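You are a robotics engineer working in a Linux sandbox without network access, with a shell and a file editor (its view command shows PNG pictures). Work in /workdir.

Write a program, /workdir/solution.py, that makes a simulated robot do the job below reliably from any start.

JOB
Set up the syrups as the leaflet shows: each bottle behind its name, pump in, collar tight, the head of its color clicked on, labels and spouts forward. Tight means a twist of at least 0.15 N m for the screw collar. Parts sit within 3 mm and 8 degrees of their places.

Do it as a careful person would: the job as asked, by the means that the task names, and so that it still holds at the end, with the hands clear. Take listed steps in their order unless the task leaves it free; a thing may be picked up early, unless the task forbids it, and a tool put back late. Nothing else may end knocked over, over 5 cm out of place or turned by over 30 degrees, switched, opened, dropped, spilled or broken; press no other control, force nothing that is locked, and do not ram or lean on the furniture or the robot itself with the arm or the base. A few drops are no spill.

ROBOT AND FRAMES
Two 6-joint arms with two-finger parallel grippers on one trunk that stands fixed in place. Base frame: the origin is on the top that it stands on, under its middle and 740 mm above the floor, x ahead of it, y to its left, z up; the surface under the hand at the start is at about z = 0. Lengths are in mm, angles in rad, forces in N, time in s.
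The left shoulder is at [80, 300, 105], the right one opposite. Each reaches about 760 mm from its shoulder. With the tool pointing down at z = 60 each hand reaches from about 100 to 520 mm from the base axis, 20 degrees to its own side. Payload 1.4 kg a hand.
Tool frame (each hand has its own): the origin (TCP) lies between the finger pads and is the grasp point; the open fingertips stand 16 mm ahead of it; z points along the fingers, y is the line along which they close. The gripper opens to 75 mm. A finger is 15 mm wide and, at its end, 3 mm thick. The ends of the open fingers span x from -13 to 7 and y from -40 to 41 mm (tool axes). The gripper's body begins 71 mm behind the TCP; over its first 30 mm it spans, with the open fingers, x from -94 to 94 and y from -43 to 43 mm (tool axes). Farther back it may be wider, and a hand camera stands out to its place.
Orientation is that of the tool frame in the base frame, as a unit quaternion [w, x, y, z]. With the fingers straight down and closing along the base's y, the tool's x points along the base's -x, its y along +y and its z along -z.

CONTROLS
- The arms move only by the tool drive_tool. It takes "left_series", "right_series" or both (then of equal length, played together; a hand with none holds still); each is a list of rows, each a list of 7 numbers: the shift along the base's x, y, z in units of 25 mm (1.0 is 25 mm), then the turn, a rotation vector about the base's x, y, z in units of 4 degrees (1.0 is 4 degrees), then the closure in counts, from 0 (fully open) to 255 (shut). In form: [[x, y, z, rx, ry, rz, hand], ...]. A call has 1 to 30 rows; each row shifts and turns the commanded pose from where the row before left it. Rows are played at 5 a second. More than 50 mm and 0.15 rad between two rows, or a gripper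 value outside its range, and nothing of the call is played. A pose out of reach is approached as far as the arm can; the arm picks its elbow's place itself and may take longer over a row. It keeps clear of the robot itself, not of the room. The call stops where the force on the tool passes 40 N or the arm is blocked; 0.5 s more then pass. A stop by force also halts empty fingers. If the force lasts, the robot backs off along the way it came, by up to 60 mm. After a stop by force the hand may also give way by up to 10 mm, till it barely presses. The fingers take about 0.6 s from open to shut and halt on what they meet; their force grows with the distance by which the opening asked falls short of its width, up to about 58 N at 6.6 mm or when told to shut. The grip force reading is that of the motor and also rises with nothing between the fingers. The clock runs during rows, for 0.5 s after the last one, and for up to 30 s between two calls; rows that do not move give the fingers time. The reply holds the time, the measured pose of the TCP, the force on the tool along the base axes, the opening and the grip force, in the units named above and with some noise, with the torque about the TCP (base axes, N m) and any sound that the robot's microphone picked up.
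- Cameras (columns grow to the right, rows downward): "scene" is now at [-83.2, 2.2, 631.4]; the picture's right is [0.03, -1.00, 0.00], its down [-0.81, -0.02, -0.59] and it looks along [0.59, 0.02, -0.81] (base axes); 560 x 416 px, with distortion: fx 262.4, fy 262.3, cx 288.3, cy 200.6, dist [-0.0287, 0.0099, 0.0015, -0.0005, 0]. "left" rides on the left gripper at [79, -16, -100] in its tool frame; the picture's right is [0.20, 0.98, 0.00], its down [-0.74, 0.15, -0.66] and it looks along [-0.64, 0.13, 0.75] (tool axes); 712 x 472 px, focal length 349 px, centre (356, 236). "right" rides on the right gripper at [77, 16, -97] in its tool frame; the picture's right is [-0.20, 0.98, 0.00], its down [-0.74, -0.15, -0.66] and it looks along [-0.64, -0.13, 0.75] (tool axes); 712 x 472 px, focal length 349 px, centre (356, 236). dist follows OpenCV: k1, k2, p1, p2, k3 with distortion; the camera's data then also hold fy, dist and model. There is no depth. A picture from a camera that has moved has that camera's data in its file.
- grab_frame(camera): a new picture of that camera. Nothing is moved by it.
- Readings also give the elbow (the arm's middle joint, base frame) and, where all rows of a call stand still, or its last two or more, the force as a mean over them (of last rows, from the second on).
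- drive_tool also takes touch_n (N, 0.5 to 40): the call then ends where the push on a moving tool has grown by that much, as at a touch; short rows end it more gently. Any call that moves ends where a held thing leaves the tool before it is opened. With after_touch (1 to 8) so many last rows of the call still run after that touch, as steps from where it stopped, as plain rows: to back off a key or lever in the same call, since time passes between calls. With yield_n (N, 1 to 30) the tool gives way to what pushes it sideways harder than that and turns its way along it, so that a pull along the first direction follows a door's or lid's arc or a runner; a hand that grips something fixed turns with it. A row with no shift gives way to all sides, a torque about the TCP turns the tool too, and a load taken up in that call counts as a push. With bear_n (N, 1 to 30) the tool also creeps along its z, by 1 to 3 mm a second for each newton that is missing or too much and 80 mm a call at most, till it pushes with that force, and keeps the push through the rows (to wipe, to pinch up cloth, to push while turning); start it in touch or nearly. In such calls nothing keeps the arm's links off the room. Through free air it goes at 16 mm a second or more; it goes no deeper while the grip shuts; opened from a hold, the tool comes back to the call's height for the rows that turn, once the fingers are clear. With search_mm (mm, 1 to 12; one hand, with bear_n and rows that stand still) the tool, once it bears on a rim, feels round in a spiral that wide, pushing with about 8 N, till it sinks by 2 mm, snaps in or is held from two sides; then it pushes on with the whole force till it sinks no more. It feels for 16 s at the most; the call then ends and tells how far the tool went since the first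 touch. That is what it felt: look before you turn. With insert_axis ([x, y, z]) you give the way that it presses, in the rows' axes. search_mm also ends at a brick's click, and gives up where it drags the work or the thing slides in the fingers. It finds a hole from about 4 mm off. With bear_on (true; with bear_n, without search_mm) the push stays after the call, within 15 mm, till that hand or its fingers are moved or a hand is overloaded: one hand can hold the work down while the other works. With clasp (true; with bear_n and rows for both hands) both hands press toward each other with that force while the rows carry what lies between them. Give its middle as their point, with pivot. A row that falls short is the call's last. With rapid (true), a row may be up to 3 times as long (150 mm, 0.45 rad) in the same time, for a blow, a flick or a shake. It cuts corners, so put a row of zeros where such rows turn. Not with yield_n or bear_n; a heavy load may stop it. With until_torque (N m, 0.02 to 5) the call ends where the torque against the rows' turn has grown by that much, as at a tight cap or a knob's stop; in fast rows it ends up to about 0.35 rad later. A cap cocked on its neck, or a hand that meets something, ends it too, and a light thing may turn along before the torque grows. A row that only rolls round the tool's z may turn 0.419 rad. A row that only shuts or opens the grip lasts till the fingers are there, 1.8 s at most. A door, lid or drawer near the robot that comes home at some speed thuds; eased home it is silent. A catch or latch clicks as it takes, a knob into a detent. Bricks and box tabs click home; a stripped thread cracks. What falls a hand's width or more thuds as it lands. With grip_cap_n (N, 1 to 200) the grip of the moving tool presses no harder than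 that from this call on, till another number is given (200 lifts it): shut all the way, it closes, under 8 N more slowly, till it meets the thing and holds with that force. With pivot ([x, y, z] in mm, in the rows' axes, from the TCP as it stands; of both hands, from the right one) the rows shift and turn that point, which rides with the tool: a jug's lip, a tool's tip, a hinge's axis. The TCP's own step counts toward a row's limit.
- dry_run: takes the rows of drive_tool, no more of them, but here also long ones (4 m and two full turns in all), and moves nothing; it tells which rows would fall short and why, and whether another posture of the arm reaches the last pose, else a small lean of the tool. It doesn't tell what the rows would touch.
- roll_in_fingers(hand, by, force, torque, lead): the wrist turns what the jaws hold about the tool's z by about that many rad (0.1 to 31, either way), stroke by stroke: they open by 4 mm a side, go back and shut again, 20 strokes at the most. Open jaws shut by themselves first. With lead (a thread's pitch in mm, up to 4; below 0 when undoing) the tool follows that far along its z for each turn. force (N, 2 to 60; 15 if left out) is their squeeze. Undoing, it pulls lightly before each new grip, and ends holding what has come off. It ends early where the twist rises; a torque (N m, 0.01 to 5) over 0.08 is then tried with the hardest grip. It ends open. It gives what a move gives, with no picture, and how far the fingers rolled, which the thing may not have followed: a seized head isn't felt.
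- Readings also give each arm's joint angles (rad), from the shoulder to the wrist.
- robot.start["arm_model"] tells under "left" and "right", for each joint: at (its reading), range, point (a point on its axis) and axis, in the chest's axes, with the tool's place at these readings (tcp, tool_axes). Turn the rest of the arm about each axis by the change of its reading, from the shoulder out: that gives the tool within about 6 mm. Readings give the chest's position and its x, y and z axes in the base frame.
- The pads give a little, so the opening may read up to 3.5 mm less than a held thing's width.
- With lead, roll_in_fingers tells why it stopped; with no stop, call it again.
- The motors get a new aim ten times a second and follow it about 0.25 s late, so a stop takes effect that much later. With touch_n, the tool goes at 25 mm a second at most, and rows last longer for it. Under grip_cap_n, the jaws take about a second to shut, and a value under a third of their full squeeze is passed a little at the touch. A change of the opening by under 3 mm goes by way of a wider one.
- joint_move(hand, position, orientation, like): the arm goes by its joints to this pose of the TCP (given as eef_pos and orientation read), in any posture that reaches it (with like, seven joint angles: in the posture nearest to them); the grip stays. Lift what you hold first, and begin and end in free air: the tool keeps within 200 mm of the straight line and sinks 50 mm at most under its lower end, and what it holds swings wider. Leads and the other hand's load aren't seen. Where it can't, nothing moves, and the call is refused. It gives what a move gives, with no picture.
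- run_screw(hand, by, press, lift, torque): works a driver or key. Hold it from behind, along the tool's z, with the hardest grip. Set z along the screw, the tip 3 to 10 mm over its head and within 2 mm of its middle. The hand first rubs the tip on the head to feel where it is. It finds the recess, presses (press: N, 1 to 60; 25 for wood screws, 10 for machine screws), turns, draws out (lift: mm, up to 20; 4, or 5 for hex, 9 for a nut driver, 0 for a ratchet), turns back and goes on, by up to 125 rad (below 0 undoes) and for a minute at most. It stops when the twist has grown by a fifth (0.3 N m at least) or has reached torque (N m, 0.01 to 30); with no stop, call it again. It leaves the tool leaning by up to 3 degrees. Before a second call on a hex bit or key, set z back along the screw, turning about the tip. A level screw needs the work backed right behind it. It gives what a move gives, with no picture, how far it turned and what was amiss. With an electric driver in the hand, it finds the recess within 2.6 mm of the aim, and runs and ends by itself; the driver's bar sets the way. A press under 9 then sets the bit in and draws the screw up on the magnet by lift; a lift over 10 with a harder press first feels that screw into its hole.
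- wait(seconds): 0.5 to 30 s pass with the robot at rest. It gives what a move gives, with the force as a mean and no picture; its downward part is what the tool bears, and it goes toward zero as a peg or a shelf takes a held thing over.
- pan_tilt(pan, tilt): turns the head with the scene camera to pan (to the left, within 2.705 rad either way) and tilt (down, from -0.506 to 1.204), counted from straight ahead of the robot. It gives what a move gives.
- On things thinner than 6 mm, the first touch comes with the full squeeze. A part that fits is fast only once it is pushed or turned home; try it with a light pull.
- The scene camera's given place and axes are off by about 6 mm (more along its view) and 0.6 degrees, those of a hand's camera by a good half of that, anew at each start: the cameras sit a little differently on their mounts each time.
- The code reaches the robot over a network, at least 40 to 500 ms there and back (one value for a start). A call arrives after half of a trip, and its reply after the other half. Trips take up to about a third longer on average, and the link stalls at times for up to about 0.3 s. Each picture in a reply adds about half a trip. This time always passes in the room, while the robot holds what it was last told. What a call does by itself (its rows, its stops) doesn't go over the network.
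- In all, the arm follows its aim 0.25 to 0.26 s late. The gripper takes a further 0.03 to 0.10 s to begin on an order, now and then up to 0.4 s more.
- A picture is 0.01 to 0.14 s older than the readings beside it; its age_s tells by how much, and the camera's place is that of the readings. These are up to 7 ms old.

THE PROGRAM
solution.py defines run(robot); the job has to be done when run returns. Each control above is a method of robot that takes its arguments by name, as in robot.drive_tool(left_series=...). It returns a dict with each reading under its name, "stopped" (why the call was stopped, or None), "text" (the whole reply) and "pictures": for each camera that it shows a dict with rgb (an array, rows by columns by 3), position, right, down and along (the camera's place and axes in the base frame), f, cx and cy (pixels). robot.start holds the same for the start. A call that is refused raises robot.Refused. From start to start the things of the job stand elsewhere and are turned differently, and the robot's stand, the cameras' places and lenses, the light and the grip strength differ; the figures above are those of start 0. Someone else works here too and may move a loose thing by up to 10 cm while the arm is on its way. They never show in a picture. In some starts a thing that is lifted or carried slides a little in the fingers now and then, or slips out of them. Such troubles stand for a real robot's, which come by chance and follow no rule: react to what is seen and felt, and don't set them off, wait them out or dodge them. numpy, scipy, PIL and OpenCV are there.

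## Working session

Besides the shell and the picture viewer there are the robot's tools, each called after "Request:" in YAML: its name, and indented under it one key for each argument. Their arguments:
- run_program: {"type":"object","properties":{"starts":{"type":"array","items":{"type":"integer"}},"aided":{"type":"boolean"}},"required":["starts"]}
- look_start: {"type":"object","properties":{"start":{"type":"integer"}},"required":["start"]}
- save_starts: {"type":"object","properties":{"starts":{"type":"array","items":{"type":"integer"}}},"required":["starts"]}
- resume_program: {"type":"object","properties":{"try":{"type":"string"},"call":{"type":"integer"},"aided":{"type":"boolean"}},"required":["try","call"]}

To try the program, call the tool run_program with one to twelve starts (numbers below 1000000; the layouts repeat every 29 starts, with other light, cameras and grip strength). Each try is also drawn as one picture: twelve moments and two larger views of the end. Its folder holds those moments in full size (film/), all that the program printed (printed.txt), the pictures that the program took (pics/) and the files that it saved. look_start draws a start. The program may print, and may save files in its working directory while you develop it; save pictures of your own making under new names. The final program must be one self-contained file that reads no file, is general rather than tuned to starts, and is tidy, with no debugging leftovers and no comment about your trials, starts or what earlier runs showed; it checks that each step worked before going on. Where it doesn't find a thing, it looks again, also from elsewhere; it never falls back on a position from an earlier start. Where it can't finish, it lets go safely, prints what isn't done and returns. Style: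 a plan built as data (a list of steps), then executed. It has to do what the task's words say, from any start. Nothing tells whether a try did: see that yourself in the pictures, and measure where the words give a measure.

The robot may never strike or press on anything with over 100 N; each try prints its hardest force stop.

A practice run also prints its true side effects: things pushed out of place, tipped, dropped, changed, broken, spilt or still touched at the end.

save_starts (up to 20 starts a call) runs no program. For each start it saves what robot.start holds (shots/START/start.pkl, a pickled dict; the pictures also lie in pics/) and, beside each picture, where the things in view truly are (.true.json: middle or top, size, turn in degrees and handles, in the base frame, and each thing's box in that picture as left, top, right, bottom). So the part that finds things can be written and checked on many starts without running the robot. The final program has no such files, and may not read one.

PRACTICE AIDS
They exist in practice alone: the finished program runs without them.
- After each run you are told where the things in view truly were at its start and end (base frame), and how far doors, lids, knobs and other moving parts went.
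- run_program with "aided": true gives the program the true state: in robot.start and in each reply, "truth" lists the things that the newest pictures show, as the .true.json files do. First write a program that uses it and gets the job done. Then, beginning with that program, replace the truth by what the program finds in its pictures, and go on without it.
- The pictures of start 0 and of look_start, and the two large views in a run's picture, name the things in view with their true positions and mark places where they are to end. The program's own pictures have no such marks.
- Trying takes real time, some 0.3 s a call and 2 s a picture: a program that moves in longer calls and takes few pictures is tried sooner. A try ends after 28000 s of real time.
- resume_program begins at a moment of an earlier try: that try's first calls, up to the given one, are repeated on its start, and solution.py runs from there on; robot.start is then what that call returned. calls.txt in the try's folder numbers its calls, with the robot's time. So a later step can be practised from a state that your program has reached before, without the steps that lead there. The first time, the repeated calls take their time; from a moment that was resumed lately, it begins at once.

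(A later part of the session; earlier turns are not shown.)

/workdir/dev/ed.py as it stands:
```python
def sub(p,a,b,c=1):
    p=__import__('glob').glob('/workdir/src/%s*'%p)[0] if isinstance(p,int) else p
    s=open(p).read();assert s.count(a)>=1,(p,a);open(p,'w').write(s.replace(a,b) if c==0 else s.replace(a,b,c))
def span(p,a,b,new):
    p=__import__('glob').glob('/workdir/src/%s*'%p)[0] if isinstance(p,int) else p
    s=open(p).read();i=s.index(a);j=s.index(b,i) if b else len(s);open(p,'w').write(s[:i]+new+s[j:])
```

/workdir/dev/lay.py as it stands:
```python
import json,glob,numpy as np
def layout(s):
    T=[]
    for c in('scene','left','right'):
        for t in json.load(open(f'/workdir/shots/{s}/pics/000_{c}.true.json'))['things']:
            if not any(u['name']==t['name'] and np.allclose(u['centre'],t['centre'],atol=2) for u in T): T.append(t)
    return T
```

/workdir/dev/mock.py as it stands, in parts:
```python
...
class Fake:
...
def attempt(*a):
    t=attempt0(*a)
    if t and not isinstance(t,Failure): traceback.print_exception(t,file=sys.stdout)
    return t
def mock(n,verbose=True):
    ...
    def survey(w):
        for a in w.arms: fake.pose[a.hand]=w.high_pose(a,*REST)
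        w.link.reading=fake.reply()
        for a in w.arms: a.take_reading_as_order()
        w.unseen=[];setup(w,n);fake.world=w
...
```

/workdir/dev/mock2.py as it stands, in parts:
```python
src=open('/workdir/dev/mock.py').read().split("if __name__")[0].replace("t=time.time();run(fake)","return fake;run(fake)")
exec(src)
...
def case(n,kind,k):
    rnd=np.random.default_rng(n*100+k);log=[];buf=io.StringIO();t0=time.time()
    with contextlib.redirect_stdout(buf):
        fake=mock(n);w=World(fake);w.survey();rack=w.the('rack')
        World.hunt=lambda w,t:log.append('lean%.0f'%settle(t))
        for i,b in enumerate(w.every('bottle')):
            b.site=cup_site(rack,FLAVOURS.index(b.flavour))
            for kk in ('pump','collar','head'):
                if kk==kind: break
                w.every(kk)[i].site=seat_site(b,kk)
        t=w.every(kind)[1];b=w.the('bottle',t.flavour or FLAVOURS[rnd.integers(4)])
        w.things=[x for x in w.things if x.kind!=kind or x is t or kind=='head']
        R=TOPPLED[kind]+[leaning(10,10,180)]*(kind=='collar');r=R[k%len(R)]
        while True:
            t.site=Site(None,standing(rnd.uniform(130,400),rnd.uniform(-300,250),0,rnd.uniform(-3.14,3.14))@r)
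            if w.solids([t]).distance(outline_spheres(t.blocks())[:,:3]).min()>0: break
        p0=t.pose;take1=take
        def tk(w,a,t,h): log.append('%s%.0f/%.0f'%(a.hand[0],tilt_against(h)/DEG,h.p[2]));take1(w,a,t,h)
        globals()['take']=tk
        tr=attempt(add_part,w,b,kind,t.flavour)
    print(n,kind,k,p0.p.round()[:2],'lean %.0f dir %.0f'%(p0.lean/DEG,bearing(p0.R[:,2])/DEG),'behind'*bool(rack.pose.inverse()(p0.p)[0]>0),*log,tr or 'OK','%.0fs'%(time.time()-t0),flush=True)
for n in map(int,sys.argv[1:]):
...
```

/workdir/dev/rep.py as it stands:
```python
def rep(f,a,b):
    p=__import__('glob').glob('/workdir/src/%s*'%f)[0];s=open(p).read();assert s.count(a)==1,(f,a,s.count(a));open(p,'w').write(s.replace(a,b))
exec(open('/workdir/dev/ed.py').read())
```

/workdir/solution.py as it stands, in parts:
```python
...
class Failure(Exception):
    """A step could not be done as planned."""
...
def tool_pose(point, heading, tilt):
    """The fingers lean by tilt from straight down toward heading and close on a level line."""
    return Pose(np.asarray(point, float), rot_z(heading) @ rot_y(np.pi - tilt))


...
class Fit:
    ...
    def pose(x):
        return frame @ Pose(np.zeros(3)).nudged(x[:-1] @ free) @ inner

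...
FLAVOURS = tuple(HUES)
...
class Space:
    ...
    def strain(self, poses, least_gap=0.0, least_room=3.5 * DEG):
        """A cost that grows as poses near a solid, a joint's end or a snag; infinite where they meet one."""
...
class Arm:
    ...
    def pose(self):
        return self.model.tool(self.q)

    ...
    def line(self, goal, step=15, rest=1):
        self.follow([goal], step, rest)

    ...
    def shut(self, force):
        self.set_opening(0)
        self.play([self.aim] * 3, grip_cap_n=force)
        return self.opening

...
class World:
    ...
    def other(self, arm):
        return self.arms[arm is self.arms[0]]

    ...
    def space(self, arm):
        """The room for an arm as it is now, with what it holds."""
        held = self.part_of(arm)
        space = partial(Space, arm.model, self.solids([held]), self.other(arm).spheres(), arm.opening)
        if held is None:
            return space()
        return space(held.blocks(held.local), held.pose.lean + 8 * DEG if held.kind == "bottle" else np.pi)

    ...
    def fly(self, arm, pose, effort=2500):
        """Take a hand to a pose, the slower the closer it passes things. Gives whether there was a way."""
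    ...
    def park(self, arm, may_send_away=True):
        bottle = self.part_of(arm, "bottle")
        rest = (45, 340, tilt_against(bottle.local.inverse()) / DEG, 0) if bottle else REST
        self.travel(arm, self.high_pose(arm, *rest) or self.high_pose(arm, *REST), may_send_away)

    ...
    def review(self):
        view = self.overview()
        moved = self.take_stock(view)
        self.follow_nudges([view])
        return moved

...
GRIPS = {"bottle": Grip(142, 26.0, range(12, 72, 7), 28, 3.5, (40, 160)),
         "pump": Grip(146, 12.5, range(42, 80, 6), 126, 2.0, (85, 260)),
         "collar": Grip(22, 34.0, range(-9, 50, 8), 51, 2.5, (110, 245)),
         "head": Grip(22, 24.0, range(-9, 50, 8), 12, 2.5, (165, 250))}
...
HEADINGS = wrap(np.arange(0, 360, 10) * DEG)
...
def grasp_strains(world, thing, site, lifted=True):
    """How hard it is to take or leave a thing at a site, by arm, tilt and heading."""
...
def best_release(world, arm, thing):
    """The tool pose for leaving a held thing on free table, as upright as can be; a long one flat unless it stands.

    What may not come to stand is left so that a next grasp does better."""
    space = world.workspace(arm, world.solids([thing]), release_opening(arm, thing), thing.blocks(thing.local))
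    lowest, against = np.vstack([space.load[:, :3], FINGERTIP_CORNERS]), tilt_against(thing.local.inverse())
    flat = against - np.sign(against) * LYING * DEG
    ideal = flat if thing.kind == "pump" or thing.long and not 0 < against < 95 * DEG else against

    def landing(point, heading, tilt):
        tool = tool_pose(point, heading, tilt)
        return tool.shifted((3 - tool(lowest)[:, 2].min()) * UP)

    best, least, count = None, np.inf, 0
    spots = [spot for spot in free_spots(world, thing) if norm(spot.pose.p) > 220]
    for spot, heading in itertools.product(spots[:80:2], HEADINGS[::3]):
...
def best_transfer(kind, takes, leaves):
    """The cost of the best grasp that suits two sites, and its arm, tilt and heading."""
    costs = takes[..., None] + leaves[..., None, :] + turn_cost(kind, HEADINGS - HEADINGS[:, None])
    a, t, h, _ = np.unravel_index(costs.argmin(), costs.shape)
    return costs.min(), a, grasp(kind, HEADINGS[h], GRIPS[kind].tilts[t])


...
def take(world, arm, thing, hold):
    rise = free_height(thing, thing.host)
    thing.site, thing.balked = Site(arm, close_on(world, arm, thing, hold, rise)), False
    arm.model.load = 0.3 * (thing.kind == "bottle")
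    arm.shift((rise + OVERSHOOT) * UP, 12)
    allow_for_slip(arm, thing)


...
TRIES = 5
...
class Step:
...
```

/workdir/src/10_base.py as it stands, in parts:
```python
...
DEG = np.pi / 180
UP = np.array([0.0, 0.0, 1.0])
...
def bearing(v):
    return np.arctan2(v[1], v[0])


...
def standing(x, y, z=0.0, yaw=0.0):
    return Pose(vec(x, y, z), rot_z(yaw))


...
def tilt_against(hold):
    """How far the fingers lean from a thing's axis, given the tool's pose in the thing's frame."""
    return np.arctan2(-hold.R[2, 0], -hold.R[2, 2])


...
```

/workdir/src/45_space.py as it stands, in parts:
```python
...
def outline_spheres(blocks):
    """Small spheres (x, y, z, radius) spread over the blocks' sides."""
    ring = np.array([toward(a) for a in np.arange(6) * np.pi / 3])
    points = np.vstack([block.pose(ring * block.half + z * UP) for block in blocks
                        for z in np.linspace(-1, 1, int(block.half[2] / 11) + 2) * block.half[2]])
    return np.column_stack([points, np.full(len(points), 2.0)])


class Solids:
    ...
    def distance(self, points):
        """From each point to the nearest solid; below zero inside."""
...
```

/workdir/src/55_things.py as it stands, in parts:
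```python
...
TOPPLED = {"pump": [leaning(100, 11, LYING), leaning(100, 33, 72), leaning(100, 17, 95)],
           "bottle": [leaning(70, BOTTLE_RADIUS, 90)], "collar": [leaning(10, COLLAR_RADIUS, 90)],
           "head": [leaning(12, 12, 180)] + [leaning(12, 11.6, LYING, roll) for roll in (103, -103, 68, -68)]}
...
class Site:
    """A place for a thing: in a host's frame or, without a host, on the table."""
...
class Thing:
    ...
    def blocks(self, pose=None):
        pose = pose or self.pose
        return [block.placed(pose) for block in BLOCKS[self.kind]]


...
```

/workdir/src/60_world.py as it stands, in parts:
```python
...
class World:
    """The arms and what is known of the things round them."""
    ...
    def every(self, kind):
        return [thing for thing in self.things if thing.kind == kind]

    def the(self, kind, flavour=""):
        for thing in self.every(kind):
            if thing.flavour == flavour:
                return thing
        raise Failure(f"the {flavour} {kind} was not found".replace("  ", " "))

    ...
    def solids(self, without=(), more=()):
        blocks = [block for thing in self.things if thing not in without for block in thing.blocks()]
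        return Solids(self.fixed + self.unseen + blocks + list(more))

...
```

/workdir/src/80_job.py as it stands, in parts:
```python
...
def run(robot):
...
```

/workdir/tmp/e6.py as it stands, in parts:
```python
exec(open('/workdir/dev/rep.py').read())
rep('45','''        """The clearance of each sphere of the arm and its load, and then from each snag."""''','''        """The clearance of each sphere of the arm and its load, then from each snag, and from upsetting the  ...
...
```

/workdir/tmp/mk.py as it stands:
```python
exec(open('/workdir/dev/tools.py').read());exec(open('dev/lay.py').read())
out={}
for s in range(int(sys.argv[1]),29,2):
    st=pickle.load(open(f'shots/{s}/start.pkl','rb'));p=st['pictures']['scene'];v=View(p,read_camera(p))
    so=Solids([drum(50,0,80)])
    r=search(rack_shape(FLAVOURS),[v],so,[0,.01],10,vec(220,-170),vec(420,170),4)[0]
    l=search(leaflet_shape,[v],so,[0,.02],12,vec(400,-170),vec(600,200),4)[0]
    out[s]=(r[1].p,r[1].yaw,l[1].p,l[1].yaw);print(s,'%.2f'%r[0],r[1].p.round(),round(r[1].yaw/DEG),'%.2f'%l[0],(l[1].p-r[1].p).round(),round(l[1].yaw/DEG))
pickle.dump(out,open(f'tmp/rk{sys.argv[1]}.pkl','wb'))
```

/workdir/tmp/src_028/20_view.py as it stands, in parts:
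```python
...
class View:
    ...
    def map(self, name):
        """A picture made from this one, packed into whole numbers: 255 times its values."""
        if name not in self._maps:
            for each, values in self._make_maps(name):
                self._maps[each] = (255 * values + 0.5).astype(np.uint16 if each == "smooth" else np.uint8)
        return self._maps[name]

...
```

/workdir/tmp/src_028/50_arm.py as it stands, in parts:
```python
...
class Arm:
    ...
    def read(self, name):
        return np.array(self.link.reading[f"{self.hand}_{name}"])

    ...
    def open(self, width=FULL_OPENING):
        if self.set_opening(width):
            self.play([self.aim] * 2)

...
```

```bash
cd /workdir; cat dev/mock.py dev/full.py dev/mk.py
```

```text
exec(open('/workdir/dev/tools.py').read());exec(open('/workdir/dev/lay.py').read())
import traceback
RK={**pickle.load(open('/workdir/tmp/rk0.pkl','rb')),**pickle.load(open('/workdir/tmp/rk1.pkl','rb'))}
class Fake:
    class Refused(Exception): pass
    def __init__(s,n):
        s.start=pickle.load(open(f'/workdir/shots/{n}/start.pkl','rb'));s.pose={h:read_pose(s.start,h) for h in('left','right')};s.w={h:75. for h in s.pose};s.t=0;s.calls=0;s.pics=0;s.rows=0
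    def reply(s):
        r=dict(clock=s.t,text='',stopped=None)
        for h,p in s.pose.items():
            x,y,z,w=Rotation.from_matrix(p.R).as_quat();r[h+'_eef_pos']=p.p;r[h+'_orientation']=[w,x,y,z];r[h+'_gripper_width']=s.w[h];r[h+'_ft_torque']=[0,0,.1];r[h+'_force']=[0,0,0]
        return r
    def drive_tool(s,**k):
        s.calls+=1
        for h in s.pose:
            for row in k.get(h+'_series',[]):
                d=np.array(row[:6])*ROW_UNITS
                if norm(d[:3])>50 or norm(d[3:])>.15: raise RuntimeError(f'row too long {d}')
                s.pose[h]=s.pose[h].nudged(d);s.w[h]=max(75*(1-row[6]/255),s.w[h]-20 if row[6]==255 and 'grip_cap_n' in k and row is k[h+'_series'][0] else s.w[h] if row[6]==255 else 0);s.t+=.2;s.rows+=1
        s.t+=.8
        return s.reply()
    def wait(s,seconds): s.t+=seconds;return s.reply()
def setup(world,n):
    T=layout(n)
    def add(kind,shape,p,yaw,fl=''):
        t=Thing(kind,shape,fl);t.pose=standing(p[0],p[1],0,yaw);world.things.append(t);return t
    rp,ry,lp,ly=RK[n]
    r=add('rack',rack_shape(FLAVOURS),rp,ry*DEG if abs(ry)>.5 else ry);r.names=FLAVOURS
    add('leaflet',leaflet_shape,lp,ly*DEG if abs(ly)>.5 else ly)
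    P=[t for t in T if t['name']=='syrup pump'];st=add('stand',stand_shape,np.mean([t['centre'] for t in P],0),(P[0]['yaw']+90)*DEG)
    assert len(P)==4
    for h in range(4): t=Thing('pump',pump_shape);t.site=hole_site(st,h);world.things.append(t)
    H=[t for t in T if 'head' in t['name']];assert len(H)==4
    for f,t in zip(FLAVOURS,H): y=(t['yaw']+90)*DEG;add('head',head_shape(f),t['centre']+14*toward(y),y,f)
    for t in T:
        if 'collar' in t['name']: add('collar',collar_shape,t['centre'],0)
        for f in FLAVOURS:
            if f in t['name'] and 'head' not in t['name']: add('bottle',bottle_shape(f),t['centre'],(t['yaw']+90)*DEG,f)
    while len(world.every('collar'))<4:
        c=Thing('collar',collar_shape);c.pose=standing(250,-330);add('collar',collar_shape,free_spots(world,c)[0].pose.p,0)
    world.unseen=[box((world.the('leaflet').pose.p[0]+200,1200),(-900,900),(0,900))]
    for a in world.arms: world.open_views[a]=a.model.view(world.link.robot.start['pictures'][a.hand],75)
attempt0=attempt
def attempt(*a):
    t=attempt0(*a)
    if t and not isinstance(t,Failure): traceback.print_exception(t,file=sys.stdout)
    return t
def mock(n,verbose=True):
    fake=Fake(n)
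    def survey(w):
        for a in w.arms: fake.pose[a.hand]=w.high_pose(a,*REST)
        w.link.reading=fake.reply()
        for a in w.arms: a.take_reading_as_order()
        w.unseen=[];setup(w,n);fake.world=w
    def look(w,*a): fake.pics+=1
    World.survey=survey;World.look=World.overview=look;World.take_stock=lambda *a:[];World.follow_nudges=lambda *a:None;World.find_front=lambda *a:0;World.sighted=lambda *a:None
    g=globals()
    def lower(arm,thing,goal): arm.line(goal@thing.local.inverse(),4);return 0
    def screw(collar,arm,first,stroke):
        swing(arm,first.swung(stroke,collar.pose.p),collar.pose.p);swing(arm,first,collar.pose.p)
        print('      twist',arm.hand,'tilt %.0f'%(np.arccos(-first.R[2,2])/DEG),'from %.0f'%(wrap(bearing(first.R[:,1])-np.pi/2)/DEG),'stroke %.0f'%(stroke/DEG),'| hold',desc(fake.world.other(arm).pose))
    def desc(p): return '%s head %.0f tilt %.0f'%(p.p.round(),wrap(bearing(p.R[:,1])-np.pi/2)/DEG,np.arccos(-p.R[2,2])/DEG)
    if 'take0' not in g: g['take0']=take;g['let_go0']=let_go;g['aim0']=World.aim_camera
    def take_(w,a,t,h): print('      take',t,a.hand,desc(t.pose@h));take0(w,a,t,h)
    def let_go_(a,w): print('      leave',a.hand,desc(a.pose),'room %.0f'%(joint_room(a.q)/DEG));let_go0(a,w)
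    def aim(w,a,marks,s,liked,*r):
        ok=aim0(w,a,marks,s,liked,*r);c=a.pose@a.model.mount();d=marks.mean(0)-c.p
        print('      aim',a.hand,ok,'dist %.0f off %.0f elev %.0f'%(norm(d),abs(wrap(bearing(d)-np.array(liked))).min()/DEG,np.arcsin(-d[2]/norm(d))/DEG));return ok
    World.aim_camera=aim
    if 'route0' not in g: g['route0']=Space.route
    cnt=[0]
    def route(s,a,b,e):
        t=time.time();r=route0(s,a,b,e)
        if e>200 and (r is None or time.time()-t>2):
            cnt[0]+=1;who=[f.name for f in traceback.extract_stack()][-5:-1]
            print('      ROUTE',n,cnt[0],s.model.hand,r is not None,'%.1fs'%(time.time()-t),who,desc(s.model.tool(a)),'->',desc(s.model.tool(b)))
            pickle.dump((s,a,b,who),open(f'/workdir/tmp/routes/{n}_{cnt[0]}.pk','wb'))
        return r
    Space.route=route
    g.update(confirm=lambda w,t,v:t.pose,measure_hold=lambda *a:None,measure_site=lambda w,s,v:s.pose,lower=lower,press_home=lambda *a:True,holds=lambda *a:True,height_over_seat=lambda *a:0,screw_down=screw,take=take_,let_go=let_go_,TRIES=2)
    t=time.time();run(fake);print('START',n,'clock %.0f'%fake.t,'calls',fake.calls,'pics',fake.pics,'cpu %.0f'%(time.time()-t))
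if __name__=='__main__':
    for n in map(int,sys.argv[1:]):
        try: mock(n)
        except Exception: traceback.print_exc(file=sys.stdout)
import base64,zlib
RESUME=None;T0=time.time();WALL=11000
def P_(p): return (p.p,p.R)
def dump_state(w,plan):
    T=w.things
    return dict(call=SPY.n,start={k:v for k,v in START.items() if k not in('truth','pictures')},pics={c:dict(p,rgb=None) for c,p in START['pictures'].items()},
      arms=[dict(errors=a.model.errors.copy(),load=a.model.load,closure=a.closure,order=P_(a.order),aimed=a.aimed,drag=a.drag) for a in w.arms],
      things=[dict({k:v for k,v in t.__dict__.items() if k not in('shape','host','local')},local=P_(t.local),host=None if t.host is None else (T+w.arms).index(t.host)) for t in T],
      cam=P_(w.head_camera_error),unseen=[(P_(b.pose),b.half) for b in w.unseen],plan=[(s.stage,s.text,s.tries) for s in plan])
def load_state(S,robot):
    st=dict(S['start'],pictures={c:dict(p,rgb=np.zeros((472,712,3),np.uint8)) for c,p in S['pics'].items()});robot.start=st
    w=World(robot)
    for a,d in zip(w.arms,S['arms']):
        a.model.errors=d['errors'].copy();a.model.load=d['load'];a.closure=d['closure'];a.order=Pose(*d['order']);a.aimed=d['aimed'];a.drag=d['drag']
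        w.open_views[a]=a.model.view(st['pictures'][a.hand],75)
    for d in S['things']:
        k,f=d['kind'],d['flavour'];sh=globals()[k+'_shape']
        t=Thing(k,sh(f) if f else sh(d['names']) if k=='rack' else sh,f);t.__dict__.update(d);t.local=Pose(*d['local']);w.things.append(t)
    for t in w.things: t.host=None if t.host is None else (w.things+w.arms)[t.host]
    w.head_camera_error=Pose(*S['cam']);w.unseen=[Block(Pose(*p),h) for p,h in S['unseen']]
    steps={(s.stage,s.text):s for s in make_plan()};plan=[]
    for a,b,c in S['plan']:
        if (a,b) in steps: steps[a,b].tries=c;plan.append(steps[a,b])
    return w,plan,st
def desc(p): return '%s h%.0f t%.0f'%(p.p.round(),wrap(bearing(p.R[:,1])-np.pi/2)/DEG,np.arccos(-p.R[2,2])/DEG)
def G_(a,b): g=a.gap_to(b);return '%s %s'%(g[:3].round(1),(g[3:]/DEG).round(1))
MID={'bottle':(0,0,77.5),'pump':(0,0,85),'collar':(0,0,10),'head':(-14,0,12)}
def true_(t,pose=None):
    pose=pose or t.pose
    if t.kind not in MID: return ''
    c=pose(MID[t.kind]);C=[u for r in SPY.truths[-2:] for u in r if u['name'].endswith(t.kind)]
    if not C: return ''
    u=min(C,key=lambda u:norm(c-u['centre']))
    return '[err %s tilt %.1f/%.1f yaw %.0f/%.0f]'%((c-u['centre']).round(1),pose.lean/DEG,u.get('tilt',0),pose.yaw/DEG,wrap((u['yaw']+90)*DEG)/DEG)
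def instrument():
    g=globals()
    def hook(owner,name):
        def deco(f):
            old=g[name] if owner is None else getattr(owner,name)
            def new(*a,**k): return f(old,*a,**k)
            if owner is None: g[name]=new
            else: setattr(owner,name,new)
        return deco
    def say(*a): print('   ',SPY.n,*a)
    @hook(None,'attempt')
    def _(old,*a):
        t=old(*a)
        if t and not isinstance(t,Failure): traceback.print_exception(t,file=sys.stdout)
        return t
    @hook(World,'hunt')
    def _(old,w,t):
        say('hunt',t,t.pose.p.round());r=old(w,t);say('found',t,t.host and str(t.host),t.pose.p.round(),true_(t));return r
    @hook(World,'lying_places')
    def _(old,w,t,rests,v,wi):
        r=list(old(w,t,rests,v,wi))
        if rests: say('lying',len(v),wi,*['%.2f l%.0f d%.0f %s'%(s,q.lean/DEG,bearing(q.R[:,2])/DEG,q.p.round()) for s,q in sorted(r,key=lambda e:-e[0])[:3]])
        return r
    @hook(None,'best_release')
    def _(old,w,a,t):
        r=old(w,a,t);say('release',r and (desc(r),round((r@t.local).lean/DEG)));return r
    @hook(None,'confirm')
    def _(old,w,t,v):
        b=t.pose;r=old(w,t,v);say('confirm',t,G_(b,r),true_(t,r));return r
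    @hook(None,'close_on')
    def _(old,w,a,t,h,*x):
        say('close_on',t,a.hand,desc(t.pose@h));r=old(w,a,t,h,*x);say('closed',a.opening,G_(t.pose@h,a.pose));return r
    @hook(None,'measure_hold')
    def _(old,w,a,t,v):
        b=t.pose;r=old(w,a,t,v);say('hold',t,G_(b,t.pose),'pres',[np.round(presence(t.shape,t.pose,[x],w.solids([t])),2).tolist() for x in v],true_(t));return r
    @hook(None,'measure_site')
    def _(old,w,s,v):
        r=old(w,s,v);say('site',G_(s.pose,r),true_(s.host,s.host.pose.shifted(r.p-s.pose.p)));return r
    @hook(None,'lower')
    def _(old,a,t,goal):
        say('lower from',G_(goal,t.pose),a.hand,desc(a.pose));r=old(a,t,goal);say('lowered %.1f'%r,G_(goal,t.pose),'lag',G_(a.aim,a.pose),a.read('force'));return r
    @hook(None,'press_home')
    def _(old,a,tool,s):
        r=old(a,tool,s);say('pressed',r,G_(tool,a.pose),'lag',G_(a.aim,a.pose),a.read('force'));return r
    @hook(None,'swing')
    def _(old,a,*x,**k):
        r=old(a,*x,**k);say('swing',a.hand,desc(a.pose),'w',a.opening,'lag',G_(a.aim,a.pose),a.read('force'),a.read('ft_torque').tolist());return r
    @hook(None,'height_over_seat')
    def _(old,w,p,v):
        r=old(w,p,v);say('over seat',p,round(r,1),true_(p));return r
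    @hook(None,'plan_twist')
    def _(old,*x):
        r=old(*x);say('twist plan',r and (r[0].hand,desc(r[1]),round(r[2]/DEG),desc(r[3])));return r
    @hook(World,'find_front')
    def _(old,w,t,v):
        r=old(w,t,v)
        if t.kind in('head','bottle'): say('front',t,round(t.pose.yaw/DEG,1),'doubt',round(r/DEG),true_(t))
        return r
    @hook(World,'aim_camera')
    def _(old,w,a,marks,s,liked,*r):
        ok=old(w,a,marks,s,liked,*r);c=a.pose@a.model.mount();d=marks.mean(0)-c.p
        say('aim',a.hand,ok,'dist %.0f off %.0f elev %.0f'%(norm(d),abs(wrap(bearing(d)-np.array(liked))).min()/DEG,np.arcsin(-d[2]/norm(d))/DEG));return ok
    @hook(World,'survey')
    def _(old,w):
        r=old(w)
        for t in w.things: say(t,t.pose.p.round(1),round(t.pose.yaw/DEG,1),true_(t))
        return r
    @hook(None,'execute')
    def _(old,w,plan):
        for s in plan:
            def act(w,s=s,do=s.action):
                s.tries-=1;SPY.put(('state',{},dump_state(w,[s]+plan)));s.tries+=1
                print('>>',SPY.n,'t=%.0f cpu=%.0f wall=%.0f'%(w.link.reading['clock'],time.process_time(),time.time()-T0),s.text)
                if time.time()-T0>WALL or abs(T0-BUILT)<20000 and time.time()>BUILT+WALL+1500: raise RuntimeError('wall clock cap')
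                return do(w)
            s.action=act
        return old(w,plan)
run0=run
def run(robot):
    global SPY,START,make_plan
    out=sys.stdout;sys.stdout=open("out.txt","w",buffering=1);np.set_printoptions(suppress=True,linewidth=200,precision=1)
    print('began',round(T0-BUILT));SPY=Spy(robot);START=robot.start;instrument()
    try:
        if RESUME:
            S=pickle.loads(zlib.decompress(base64.b64decode(RESUME)));w,plan,START=load_state(S,SPY);SPY.n=S['call'];w.link.call('wait',seconds=.5)
            w.survey=lambda:None;make_plan=lambda:plan[:STEPS];globals()['World']=lambda r:w
        run0(SPY)
    except Exception: traceback.print_exc(file=sys.stdout);traceback.print_exc(file=out)
    sys.stdout.flush();print(*[l for l in open('out.txt') if l.startswith(('Could','Not','All','The '))][:8],sep='',file=out)
import sys,glob,pickle,base64,zlib
src=''.join(open(f).read() for f in sorted(glob.glob('/workdir/src/*.py')))
if sys.argv[1:]!=['final']:
    src+='\n'+open('/workdir/dev/spy.py').read()+open('/workdir/dev/full.py').read()
    src+='BUILT=%d\n'%__import__('time').time()
    if len(sys.argv)>2:
        exec(open('/workdir/dev/tools.py').read())
        S=[r for n,k,r in load(sys.argv[1]) if n=='state' and r['call']==int(sys.argv[2])][-1]
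        src+='RESUME=%r\nSTEPS=%s\n'%(base64.b64encode(zlib.compress(pickle.dumps(S))),sys.argv[3] if len(sys.argv)>3 else 99)
open('/workdir/solution.py','w').write(src)
```

```bash
cd /workdir; cat > dev/mock3.py <<'E'
src=open('/workdir/dev/mock.py').read().split("if __name__")[0].replace("t=time.time();run(fake)","return fake;run(fake)")
exec(src)
import io,contextlib
def settle(t):
    p=t.pose;c=p(70*UP);b=bearing(p.R[:,2]);l=p.lean/DEG
    if l<17: t.pose=standing(*p.p[:2],0,p.yaw)
    else: t.pose=standing(*c[:2],0,b)@TOPPLED['bottle'][0]
    return l
def case(n,k):
    rnd=np.random.default_rng(n*100+k);log=[];buf=io.StringIO();t0=time.time()
    with contextlib.redirect_stdout(buf):
        fake=mock(n);w=World(fake);w.survey();rack=w.the('rack')
        World.hunt=lambda w,t:log.append('lean%.0f'%settle(t))
        t=w.every('bottle')[k%4]
        while True:
            t.site=Site(None,standing(rnd.uniform(150,350),rnd.uniform(-300,300),0,rnd.uniform(-3.14,3.14))@TOPPLED['bottle'][0])
            if w.solids([t]).distance(outline_spheres(t.blocks())[:,:3]).min()>0: break
        p0=t.pose;take1=take
        def tk(w,a,t,h): log.append('%s%.0f/%.0f'%(a.hand[0],tilt_against(h)/DEG,h.p[2]));take1(w,a,t,h)
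        globals()['take']=tk
        tr=attempt(stand_bottle,w,t.flavour)
    if tr and not isinstance(tr,Failure): print(buf.getvalue()[-1500:])
    print(n,k,p0(70*UP).round()[:2],'dir %.0f'%(bearing(p0.R[:,2])/DEG),*log,tr or 'OK','%.0fs'%(time.time()-t0),flush=True)
for n in map(int,sys.argv[1:]):
    for k in range(4): case(n,k)
E
(OMP_NUM_THREADS=1 timeout 280 python dev/mock3.py 19 3 > tmp/m3a.txt 2>&1 &  OMP_NUM_THREADS=1 timeout 280 python dev/mock3.py 12 7 > tmp/m3b.txt 2>&1; wait); head -30 tmp/m3a.txt tmp/m3b.txt
```

```text
==> tmp/m3a.txt <==
19 0 [193.  92.] dir 47 l75/83 lean1 l61/142 OK 6s
19 1 [ 152. -125.] dir 146 r75/83 lean1 l54/142 OK 21s
19 2 [ 213. -195.] dir -49 l115/79 lean85 l65/84 lean1 l61/142 OK 33s
19 3 [177. 141.] dir -49 r65/84 lean1 r61/142 OK 7s
3 0 [200. 152.] dir 119 r105/79 lean85 l60/84 lean1 l54/142 OK 40s
3 1 [335. 231.] dir 84 l60/84 lean1 l61/142 OK 7s
3 2 [159. -62.] dir 158 r80/82 lean30 l75/83 lean24 r70/83 lean1 r54/142 OK 54s
3 3 [193. -50.] dir 111 r75/83 lean1 l68/142 OK 18s

==> tmp/m3b.txt <==
12 0 [ 159. -248.] dir -81 r15/22 r15/22 r-100/72 lean85 r60/84 lean1 r54/142 OK 39s
12 1 [263. 298.] dir -62 l115/79 lean85 l65/84 lean1 l61/142 OK 31s
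12 2 [ 315. -234.] dir -132 r-50/67 lean86 r60/84 lean1 r61/142 OK 20s
12 3 [ 349. -168.] dir -125 l140/77 lean90 l70/83 lean1 l61/142 OK 32s
7 0 [241. 247.] dir -146 l65/84 lean2 l61/142 OK 8s
7 1 [335. 272.] dir 105 l60/84 lean2 l61/142 OK 8s
7 2 [214. 170.] dir -129 l65/84 lean1 l61/142 OK 8s
7 3 [242. 166.] dir 0 l70/83 lean1 r61/142 OK 9s
```

```bash
cd /workdir; python - <<'E'
exec(open('dev/rep.py').read())
rep('70',"thing.long and not 0 < against < 95 * DEG","thing.long and not 0 < against < 77 * DEG")
E
cat > dev/extra3.py <<'E'

plan0,run1=make_plan,run
def run(robot):
    global make_plan
    k=int(abs(robot.start['pictures']['scene']['position'][0])*100);rnd=np.random.default_rng(k)
    def drop(w,fl):
        t=w.the('bottle',fl);w.review();s=grasp_strains(w,t,t.site)
        far=Site(None,w.the('rack').pose@standing(-130,rnd.uniform(-120,120),50))
        c,a,h=best_transfer('collar',s,grasp_strains(w,t,far,False));A=w.arms[a]
        c,a,h=best_transfer('bottle',s,grasp_strains(w,t,far,False));A=w.arms[a]
        take(w,A,t,h);w.park(w.other(A))
        for hd in rnd.permutation(HEADINGS):
            tool=tool_pose(far.pose.p+GRIPS['bottle'].height*UP,hd,tilt_against(h))
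            if w.space(A).strain([tool],10)<9 and w.fly(A,tool,300): break
        A.line(tool_pose(tool.p,hd,tilt_against(h)-25*DEG),12)
        A.open(GRIPS['bottle'].width+22);A.shut(45);raise Failure('dropped on purpose')
    def make_plan():
        P=[]
        for j in range(2):
            fl=FLAVOURS[(k+j)%4]
            P+=[Step(20+2*j,'drop %s'%fl,partial(drop,fl=fl),tries=TRIES-1,needed=False),Step(21+2*j,'fix %s'%fl,partial(stand_bottle,flavour=fl),tries=TRIES-3)]
        return P
    run1(robot)
E
python dev/mk.py; cat dev/extra3.py >> solution.py; python -c "
import ast;ast.parse(open('solution.py').read())"
```

```text
(no output)
```

Request:
run_program:
  starts: [19,7]
  aided: true

```text
start 19: the program ran to its end; ended at 505 s after 192 calls; force stops 0; side effects: syr bottle3 is still touched; picture: runs/029_start19/film.png
truly, at the start (base frame, mm): lemon syrup bottle middle [331.0, 314.0, 78.0], turned -87.0 degrees; syrup pump middle [537.0, -292.0, 94.0], turned -105.0 degrees; raspberry syrup bottle middle [470.0, 285.0, 78.0], turned -72.0 degrees; syrup pump middle [524.0, -340.0, 94.0], turned -105.0 degrees; mint syrup bottle middle [427.0, 77.0, 78.0], turned -78.0 degrees; syrup pump middle [511.0, -388.0, 94.0], turned -105.0 degrees; lavender syrup bottle middle [349.0, 189.0, 78.0], turned -113.0 degrees; syrup pump middle [497.0, -436.0, 94.0], turned -105.0 degrees; screw collar middle [406.0, -290.0, 10.0], turned -93.0 degrees; pump head middle [179.0, -72.0, 12.0], turned -113.0 degrees; screw collar middle [292.0, -289.0, 10.0], turned -106.0 degrees; pump head middle [154.0, 2.0, 12.0], turned -97.0 degrees; screw collar middle [402.0, -415.0, 10.0], turned 134.0 degrees; pump head middle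 [175.0, -216.0, 12.0], turned 74.0 degrees; screw collar middle [404.0, -492.0, 10.0], turned -112.0 degrees; pump head middle [233.0, 18.0, 12.0], turned 66.0 degrees
truly, at the end (base frame, mm): lemon syrup bottle middle [331.0, 314.0, 78.0], turned -87.0 degrees; syrup pump middle [537.0, -292.0, 94.0], turned -105.0 degrees; raspberry syrup bottle middle [470.0, 285.0, 78.0], turned -72.0 degrees; syrup pump middle [524.0, -340.0, 94.0], turned -105.0 degrees; mint syrup bottle middle [253.0, -86.0, 26.0], turned 1.0 degrees; syrup pump middle [511.0, -388.0, 94.0], turned -105.0 degrees; lavender syrup bottle middle [134.0, -226.0, 26.0], turned 31.0 degrees; syrup pump middle [497.0, -436.0, 94.0], turned -105.0 degrees; screw collar middle [406.0, -290.0, 10.0], turned -93.0 degrees; pump head middle [310.0, -476.0, 12.0], turned -107.0 degrees; screw collar middle [292.0, -289.0, 10.0], turned -106.0 degrees; pump head middle [154.0, 2.0, 12.0], turned -97.0 degrees; screw collar middle [402.0, -415.0, 10.0], turned 134.0 degrees; pump head middle [125.0, -272.0, 9.0], turned 8.0 degrees; screw collar middle [404.0, -492.0, 10.0], turned -112.0 degrees; pump head middle [110.0, 80.0, 12.0], turned -91.0 degrees
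Could not drop mint: dropped on purpose.
The lemon head has been moved.
Could not fix mint: the toppled mint bottle cannot be set upright.
Could not fix mint: the toppled mint bottle cannot be set upright.
Could not fix mint: the toppled mint bottle cannot be set upright.
Could not drop lavender: dropped on purpose.
Could not fix lavender: no grasp takes the mint head to its place.
Could not fix lavender: no grasp takes the mint head to its place.

start 7: the program ran to its end; ended at 918 s after 334 calls; force stops 0; side effects: none; picture: runs/029_start7/film.png
truly, at the start (base frame, mm): lemon syrup bottle middle [656.0, 318.0, 78.0], turned 41.0 degrees; syrup pump middle [485.0, -321.0, 94.0], turned -93.0 degrees; raspberry syrup bottle middle [434.0, 283.0, 78.0], turned -138.0 degrees; syrup pump middle [482.0, -371.0, 94.0], turned -93.0 degrees; mint syrup bottle middle [491.0, 83.0, 78.0], turned -109.0 degrees; syrup pump middle [480.0, -421.0, 94.0], turned -93.0 degrees; lavender syrup bottle middle [311.0, 157.0, 78.0], turned -63.0 degrees; syrup pump middle [477.0, -471.0, 94.0], turned -93.0 degrees; screw collar middle [270.0, -260.0, 10.0], turned -85.0 degrees; pump head middle [255.0, -128.0, 12.0], turned -33.0 degrees; screw collar middle [354.0, -304.0, 10.0], turned -70.0 degrees; pump head middle [252.0, 29.0, 12.0], turned -90.0 degrees; screw collar middle [263.0, -351.0, 10.0], turned -100.0 degrees; pump head middle [232.0, -196.0, 12.0], turned -85.0 degrees; screw collar middle [234.0, -544.0, 10.0], turned 96.0 degrees; pump head middle [238.0, -51.0, 12.0], turned -127.0 degrees
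truly, at the end (base frame, mm): lemon syrup bottle middle [656.0, 318.0, 78.0], turned 41.0 degrees; syrup pump middle [485.0, -321.0, 94.0], turned -93.0 degrees; raspberry syrup bottle middle [434.0, 283.0, 78.0], turned -138.0 degrees; syrup pump middle [482.0, -371.0, 94.0], turned -93.0 degrees; mint syrup bottle middle [385.0, -129.0, 94.0], turned -92.0 degrees; syrup pump middle [480.0, -421.0, 94.0], turned -93.0 degrees; lavender syrup bottle middle [385.0, -209.0, 94.0], turned -89.0 degrees; syrup pump middle [477.0, -471.0, 94.0], turned -93.0 degrees; screw collar middle [326.0, -314.0, 10.0], turned 109.0 degrees; pump head middle [298.0, -53.0, 9.0], turned 164.0 degrees; screw collar middle [360.0, -305.0, 10.0], turned -70.0 degrees; pump head middle [252.0, 29.0, 12.0], turned -90.0 degrees; screw collar middle [263.0, -351.0, 10.0], turned -100.0 degrees; pump head middle [298.0, -85.0, 12.0], turned -149.0 degrees; screw collar middle [234.0, -544.0, 10.0], turned 96.0 degrees; pump head middle [239.0, -58.0, 12.0], turned -107.0 degrees
Could not drop mint: dropped on purpose.
The collar has been moved.
The mint head has been moved.
The lemon head has been moved.
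Could not fix mint: things have been moved.
Could not drop lavender: dropped on purpose.
All four syrups are set up.
```

```bash
cd /workdir; grep -v -E "^    [0-9]+ (aim|front|pump|collar|rack|stand|leaflet|[a-z]+ (bottle|head) \[)" runs/029_start19/out.txt | cut -c1-190 | head -70
```

```text
began 105
>> 63 t=116 cpu=92 wall=238 drop mint
    64 close_on mint bottle right [434.  78. 142.] h52 t61
    67 confirm mint bottle [-0.2  0.8  0.5] [0. 0. 0.] [err [7.4 2.4 0. ] tilt 0.0/0.0 yaw 12/12]
    69 confirm mint bottle [0.2 0.  0.6] [0. 0. 0.] [err [7.7 2.4 0.1] tilt 0.0/0.0 yaw 12/12]
    71 closed 26.5 [1.4 1.3 1.6] [ 0.1 -0.1 -0.1]
Could not drop mint: dropped on purpose.
    79 hunt mint bottle [ 200. -181.   64.]
    86 lying 4 160 0.58 l90 d75 [ 235. -157.   27.] 0.43 l90 d-97 [264.  24.  26.] 0.34 l90 d-79 [222. -61.  27.]
    93 lying 3 130 0.65 l90 d75 [ 237. -156.   27.] 0.41 l90 d80 [ 230. -207.   26.] 0.35 l90 d-95 [268.  23.  26.]
The lemon head has been moved.
    93 found mint bottle None [ 237. -156.   27.] [err [7.6 1.9 0.9] tilt 90.0/90.0 yaw 75/75]
>> 93 t=236 cpu=148 wall=376 fix mint
    94 close_on lemon head right [192. -59.  22.] h-23 t15
    97 confirm lemon head [-0.9  0.5 -0. ] [0. 0. 0.] [err [ 5.7 -1.  -0. ] tilt 0.0/0.0 yaw -23/-38]
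    99 confirm lemon head [ 0.6 -0.7  0.1] [ 0.   0.  -0.2] [err [ 6.4 -1.7  0.1] tilt 0.0/0.0 yaw -24/-38]
    101 closed 23.9 [ 0.1  0.1 -0.4] [-0.1  0.1 -0.1]
    106 hold lemon head [-0.8 -0.5  0.2] [-0.   0.3  1.9] pres [[0.0, 0.0], [0.27, 0.66]] [err [ 7.  -4.2  1.2] tilt 0.4/0.0 yaw 2/-15]
    109 hold lemon head [-0.2 -0.3  0.3] [-0.   0.1  0. ] pres [[0.0, 0.0], [0.28, 0.66]] [err [ 7.3 -3.2  1.9] tilt 0.5/1.0 yaw 0/-17]
    109 lower from [ 0.2  0.9 22.8] [0.4 0.4 0.4] right [ 329. -478.   44.] h-2 t15
    118 lowered 0.7 [ 0.5 -0.5  0.7] [-0.  -0.2 -0. ] lag [2.  0.2 4.3] [-0.  -0.2  0.2] [ 0.   1.1 13.9]
    121 close_on lavender head left [225.  26.  22.] h-14 t15
    124 confirm lavender head [ 1.  -0.   0.2] [ 0.   0.  -0.1] [err [8.3 1.6 0.2] tilt 0.0/0.0 yaw 156/156]
    127 confirm lavender head [ 0.3 -0.3  0.2] [0.  0.  1.2] [err [8.7 1.6 0.2] tilt 0.0/0.0 yaw 157/156]
    129 closed 23.9 [0.3 0.4 0.6] [ 0.1 -0.1 -0.7]
    137 hold lavender head [-0.4  0.3  0.9] [-0.1 -0.5 -1.1] pres [[0.58, 0.56], [0.72, 0.82]] [err [6.6 0.6 1. ] tilt 0.6/0.0 yaw -1/-1]
    140 hold lavender head [-1.2  0.1 -0.6] [-0.3  1.6  0.6] pres [[0.63, 0.56], [0.69, 0.82]] [err [7.  0.4 0.9] tilt 1.6/1.0 yaw 0/-1]
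    141 lower from [-0.7 -0.4 20.9] [-0.1  0.8 -0.1] left [133.  80.  43.] h-170 t15
    150 lowered -0.1 [ 0.2 -0.1 -0.1] [-0.1 -0.1  0. ] lag [ 0.  -0.8  4.6] [-0.1  0.1 -0. ] [ 0.5 -0.5 19.5]
Could not fix mint: the toppled mint bottle cannot be set upright.
>> 154 t=347 cpu=160 wall=509 fix mint
Could not fix mint: the toppled mint bottle cannot be set upright.
>> 156 t=349 cpu=161 wall=511 fix mint
Could not fix mint: the toppled mint bottle cannot be set upright.
>> 158 t=351 cpu=161 wall=514 drop lavender
    159 close_on lavender bottle left [355. 191. 142.] h-44 t61
    162 confirm lavender bottle [-0.5 -0.5  0.4] [0. 0. 0.] [err [ 6.6  0.9 -0.1] tilt 0.0/0.0 yaw -25/-23]
    164 confirm lavender bottle [ 0.1 -0.1  0.5] [0. 0. 0.] [err [ 6.7  0.8 -0. ] tilt 0.0/0.0 yaw -25/-23]
    165 closed 25.4 [ 1.5  0.8 -0.4] [-0.1 -0.1  0.4]
Could not drop lavender: dropped on purpose.
    173 hunt lavender bottle [168. -91.  62.]
    180 lying 4 160 0.61 l90 d-61 [ 102. -157.   27.] 0.48 l90 d121 [ 153. -246.   26.] 0.29 l90 d84 [ 141. -314.   27.]
    185 lying 3 130 0.81 l90 d-59 [ 103. -161.   26.] 0.45 l90 d121 [ 160. -258.   26.] 0.27 l0 d0 [ 140. -224.   -0.]
    185 found lavender bottle None [ 103. -161.   26.] [err [ 8.8 -1.8 -0.2] tilt 90.0/90.0 yaw -59/121]
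>> 185 t=439 cpu=212 wall=674 fix lavender
Could not fix lavender: no grasp takes the mint head to its place.
>> 187 t=472 cpu=224 wall=720 fix lavender
Could not fix lavender: no grasp takes the mint head to its place.
>> 189 t=488 cpu=238 wall=752 fix lavender
Could not fix lavender: no grasp takes the mint head to its place.
Not done: fix mint.
Not done: fix lavender.
```

View /workdir/runs/029_start19/film.png

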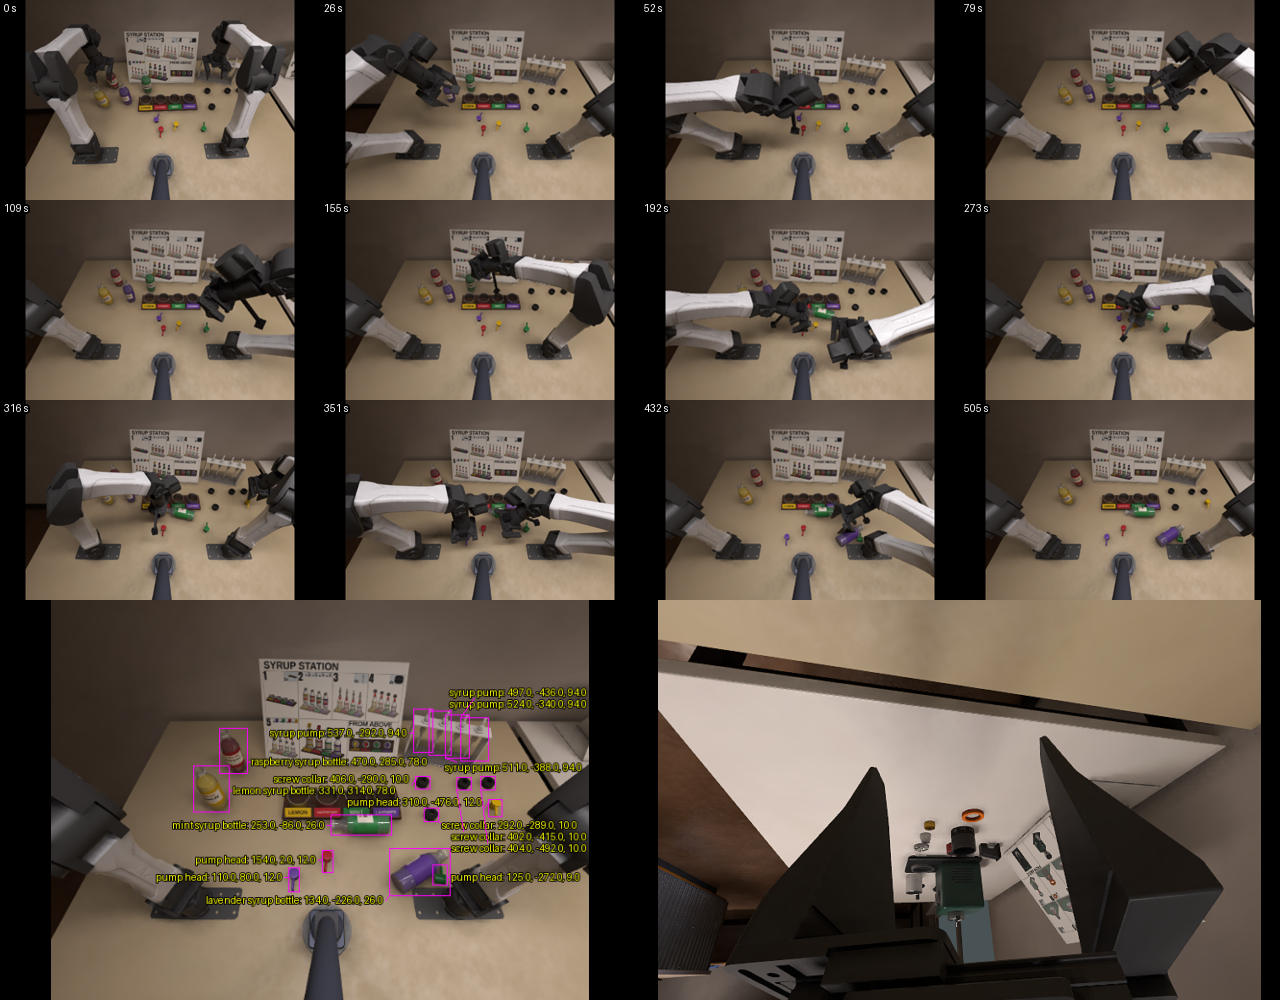

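```bash
cd /workdir; grep -E "^>>|found|close_on|release|lowered|Could" runs/029_start7/out.txt | cut -c1-150 | head -40; python dev/lint.py | head; python dev/mk.py; tail -3 solution.py; cp -r src tmp/src_030
```

```text
>> 63 t=141 cpu=95 wall=260 drop mint
    64 close_on mint bottle right [489.  84. 142.] h13 t61
Could not drop mint: dropped on purpose.
    93 found mint bottle None [ 117. -213.   27.] [err [-1.   1.2  0.5] tilt 90.0/90.0 yaw 80/81]
>> 93 t=265 cpu=143 wall=391 fix mint
    94 close_on mint bottle right [ 131. -131.   32.] h80 t25
Could not fix mint: things have been moved.
>> 102 t=309 cpu=144 wall=427 fix mint
    103 close_on mint bottle right [ 131. -131.   32.] h80 t25
    111 release ('[210.  80.  87.] h60 t65', 0)
    126 lowered -4.9 [ 0.2  2.9 -4.9] [ 0.8 -0.1 -0. ] lag [-0.5  1.4  1.9] [0.5 0.2 0.1] [-1.1 -2.2  4.5]
    135 found mint bottle None [213.  82.   0.] [err [-1.1 -3.1 -0.5] tilt 0.0/0.0 yaw 116/115]
    136 close_on mint bottle right [214.  81. 142.] h116 t61
    171 lowered 0.2 [ 4.5 -0.   0.2] [ 0.3 -0.9 -0.5] lag [-0.4 -2.7  0.9] [-1.  -0.2 -0.4] [-1.1  2.5  6.1]
>> 176 t=455 cpu=184 wall=643 drop lavender
    177 close_on lavender bottle left [309. 159. 142.] h-33 t61
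Could not drop lavender: dropped on purpose.
    207 found lavender bottle None [208. -18.  31.] [err [ -4.2   9.7 -11.1] tilt 90.0/77.0 yaw 1/10]
>> 207 t=560 cpu=245 wall=809 fix lavender
    208 close_on lavender bottle left [289. -17.  37.] h1 t0
    221 release ('[250. 120.  42.] h-150 t5', 85)
    233 lowered -8.6 [-0.3  0.7 -8.6] [0.1 0.1 0. ] lag [-2.4  2.9  0.1] [-0.1  0.5  0.3] [-0.9 -1.   2. ]
    250 found lavender bottle None [324. 152.  27.] [err [-1.3  0.7  0.9] tilt 90.0/90.0 yaw -149/-149]
    250 close_on lavender bottle left [252. 109.  33.] h-149 t30
    257 release ('[330. 160.  87.] h-30 t60', 0)
    271 lowered -3.3 [ 3.3 -3.1 -3.3] [-0.4 -1.  -0. ] lag [ 1.3 -0.5  1.4] [ 0.2 -0.4  0.2] [-3.5  4.6  2.4]
    281 found lavender bottle None [339. 156.   0.] [err [-1.9  2.8 -0.5] tilt 0.0/0.0 yaw 25/25]
    282 close_on lavender bottle right [338. 155. 142.] h45 t54
    327 lowered -1.4 [ 6.3  1.1 -1.4] [ 0.2 -1.2  0. ] lag [1.7 0.3 3.4] [ 0.4 -0.5 -0. ] [-2.7 -0.6  8.6]
unused top run
unused local finger_shape eye
unused local rack_shape eye
unused local leaflet_shape eye
unused local stopover site
2830 lines
    except Exception: traceback.print_exc(file=sys.stdout);traceback.print_exc(file=out)
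    sys.stdout.flush();print(*[l for l in open('out.txt') if l.startswith(('Could','Not','All','The '))][:8],sep='',file=out)
BUILT=1798012616
```

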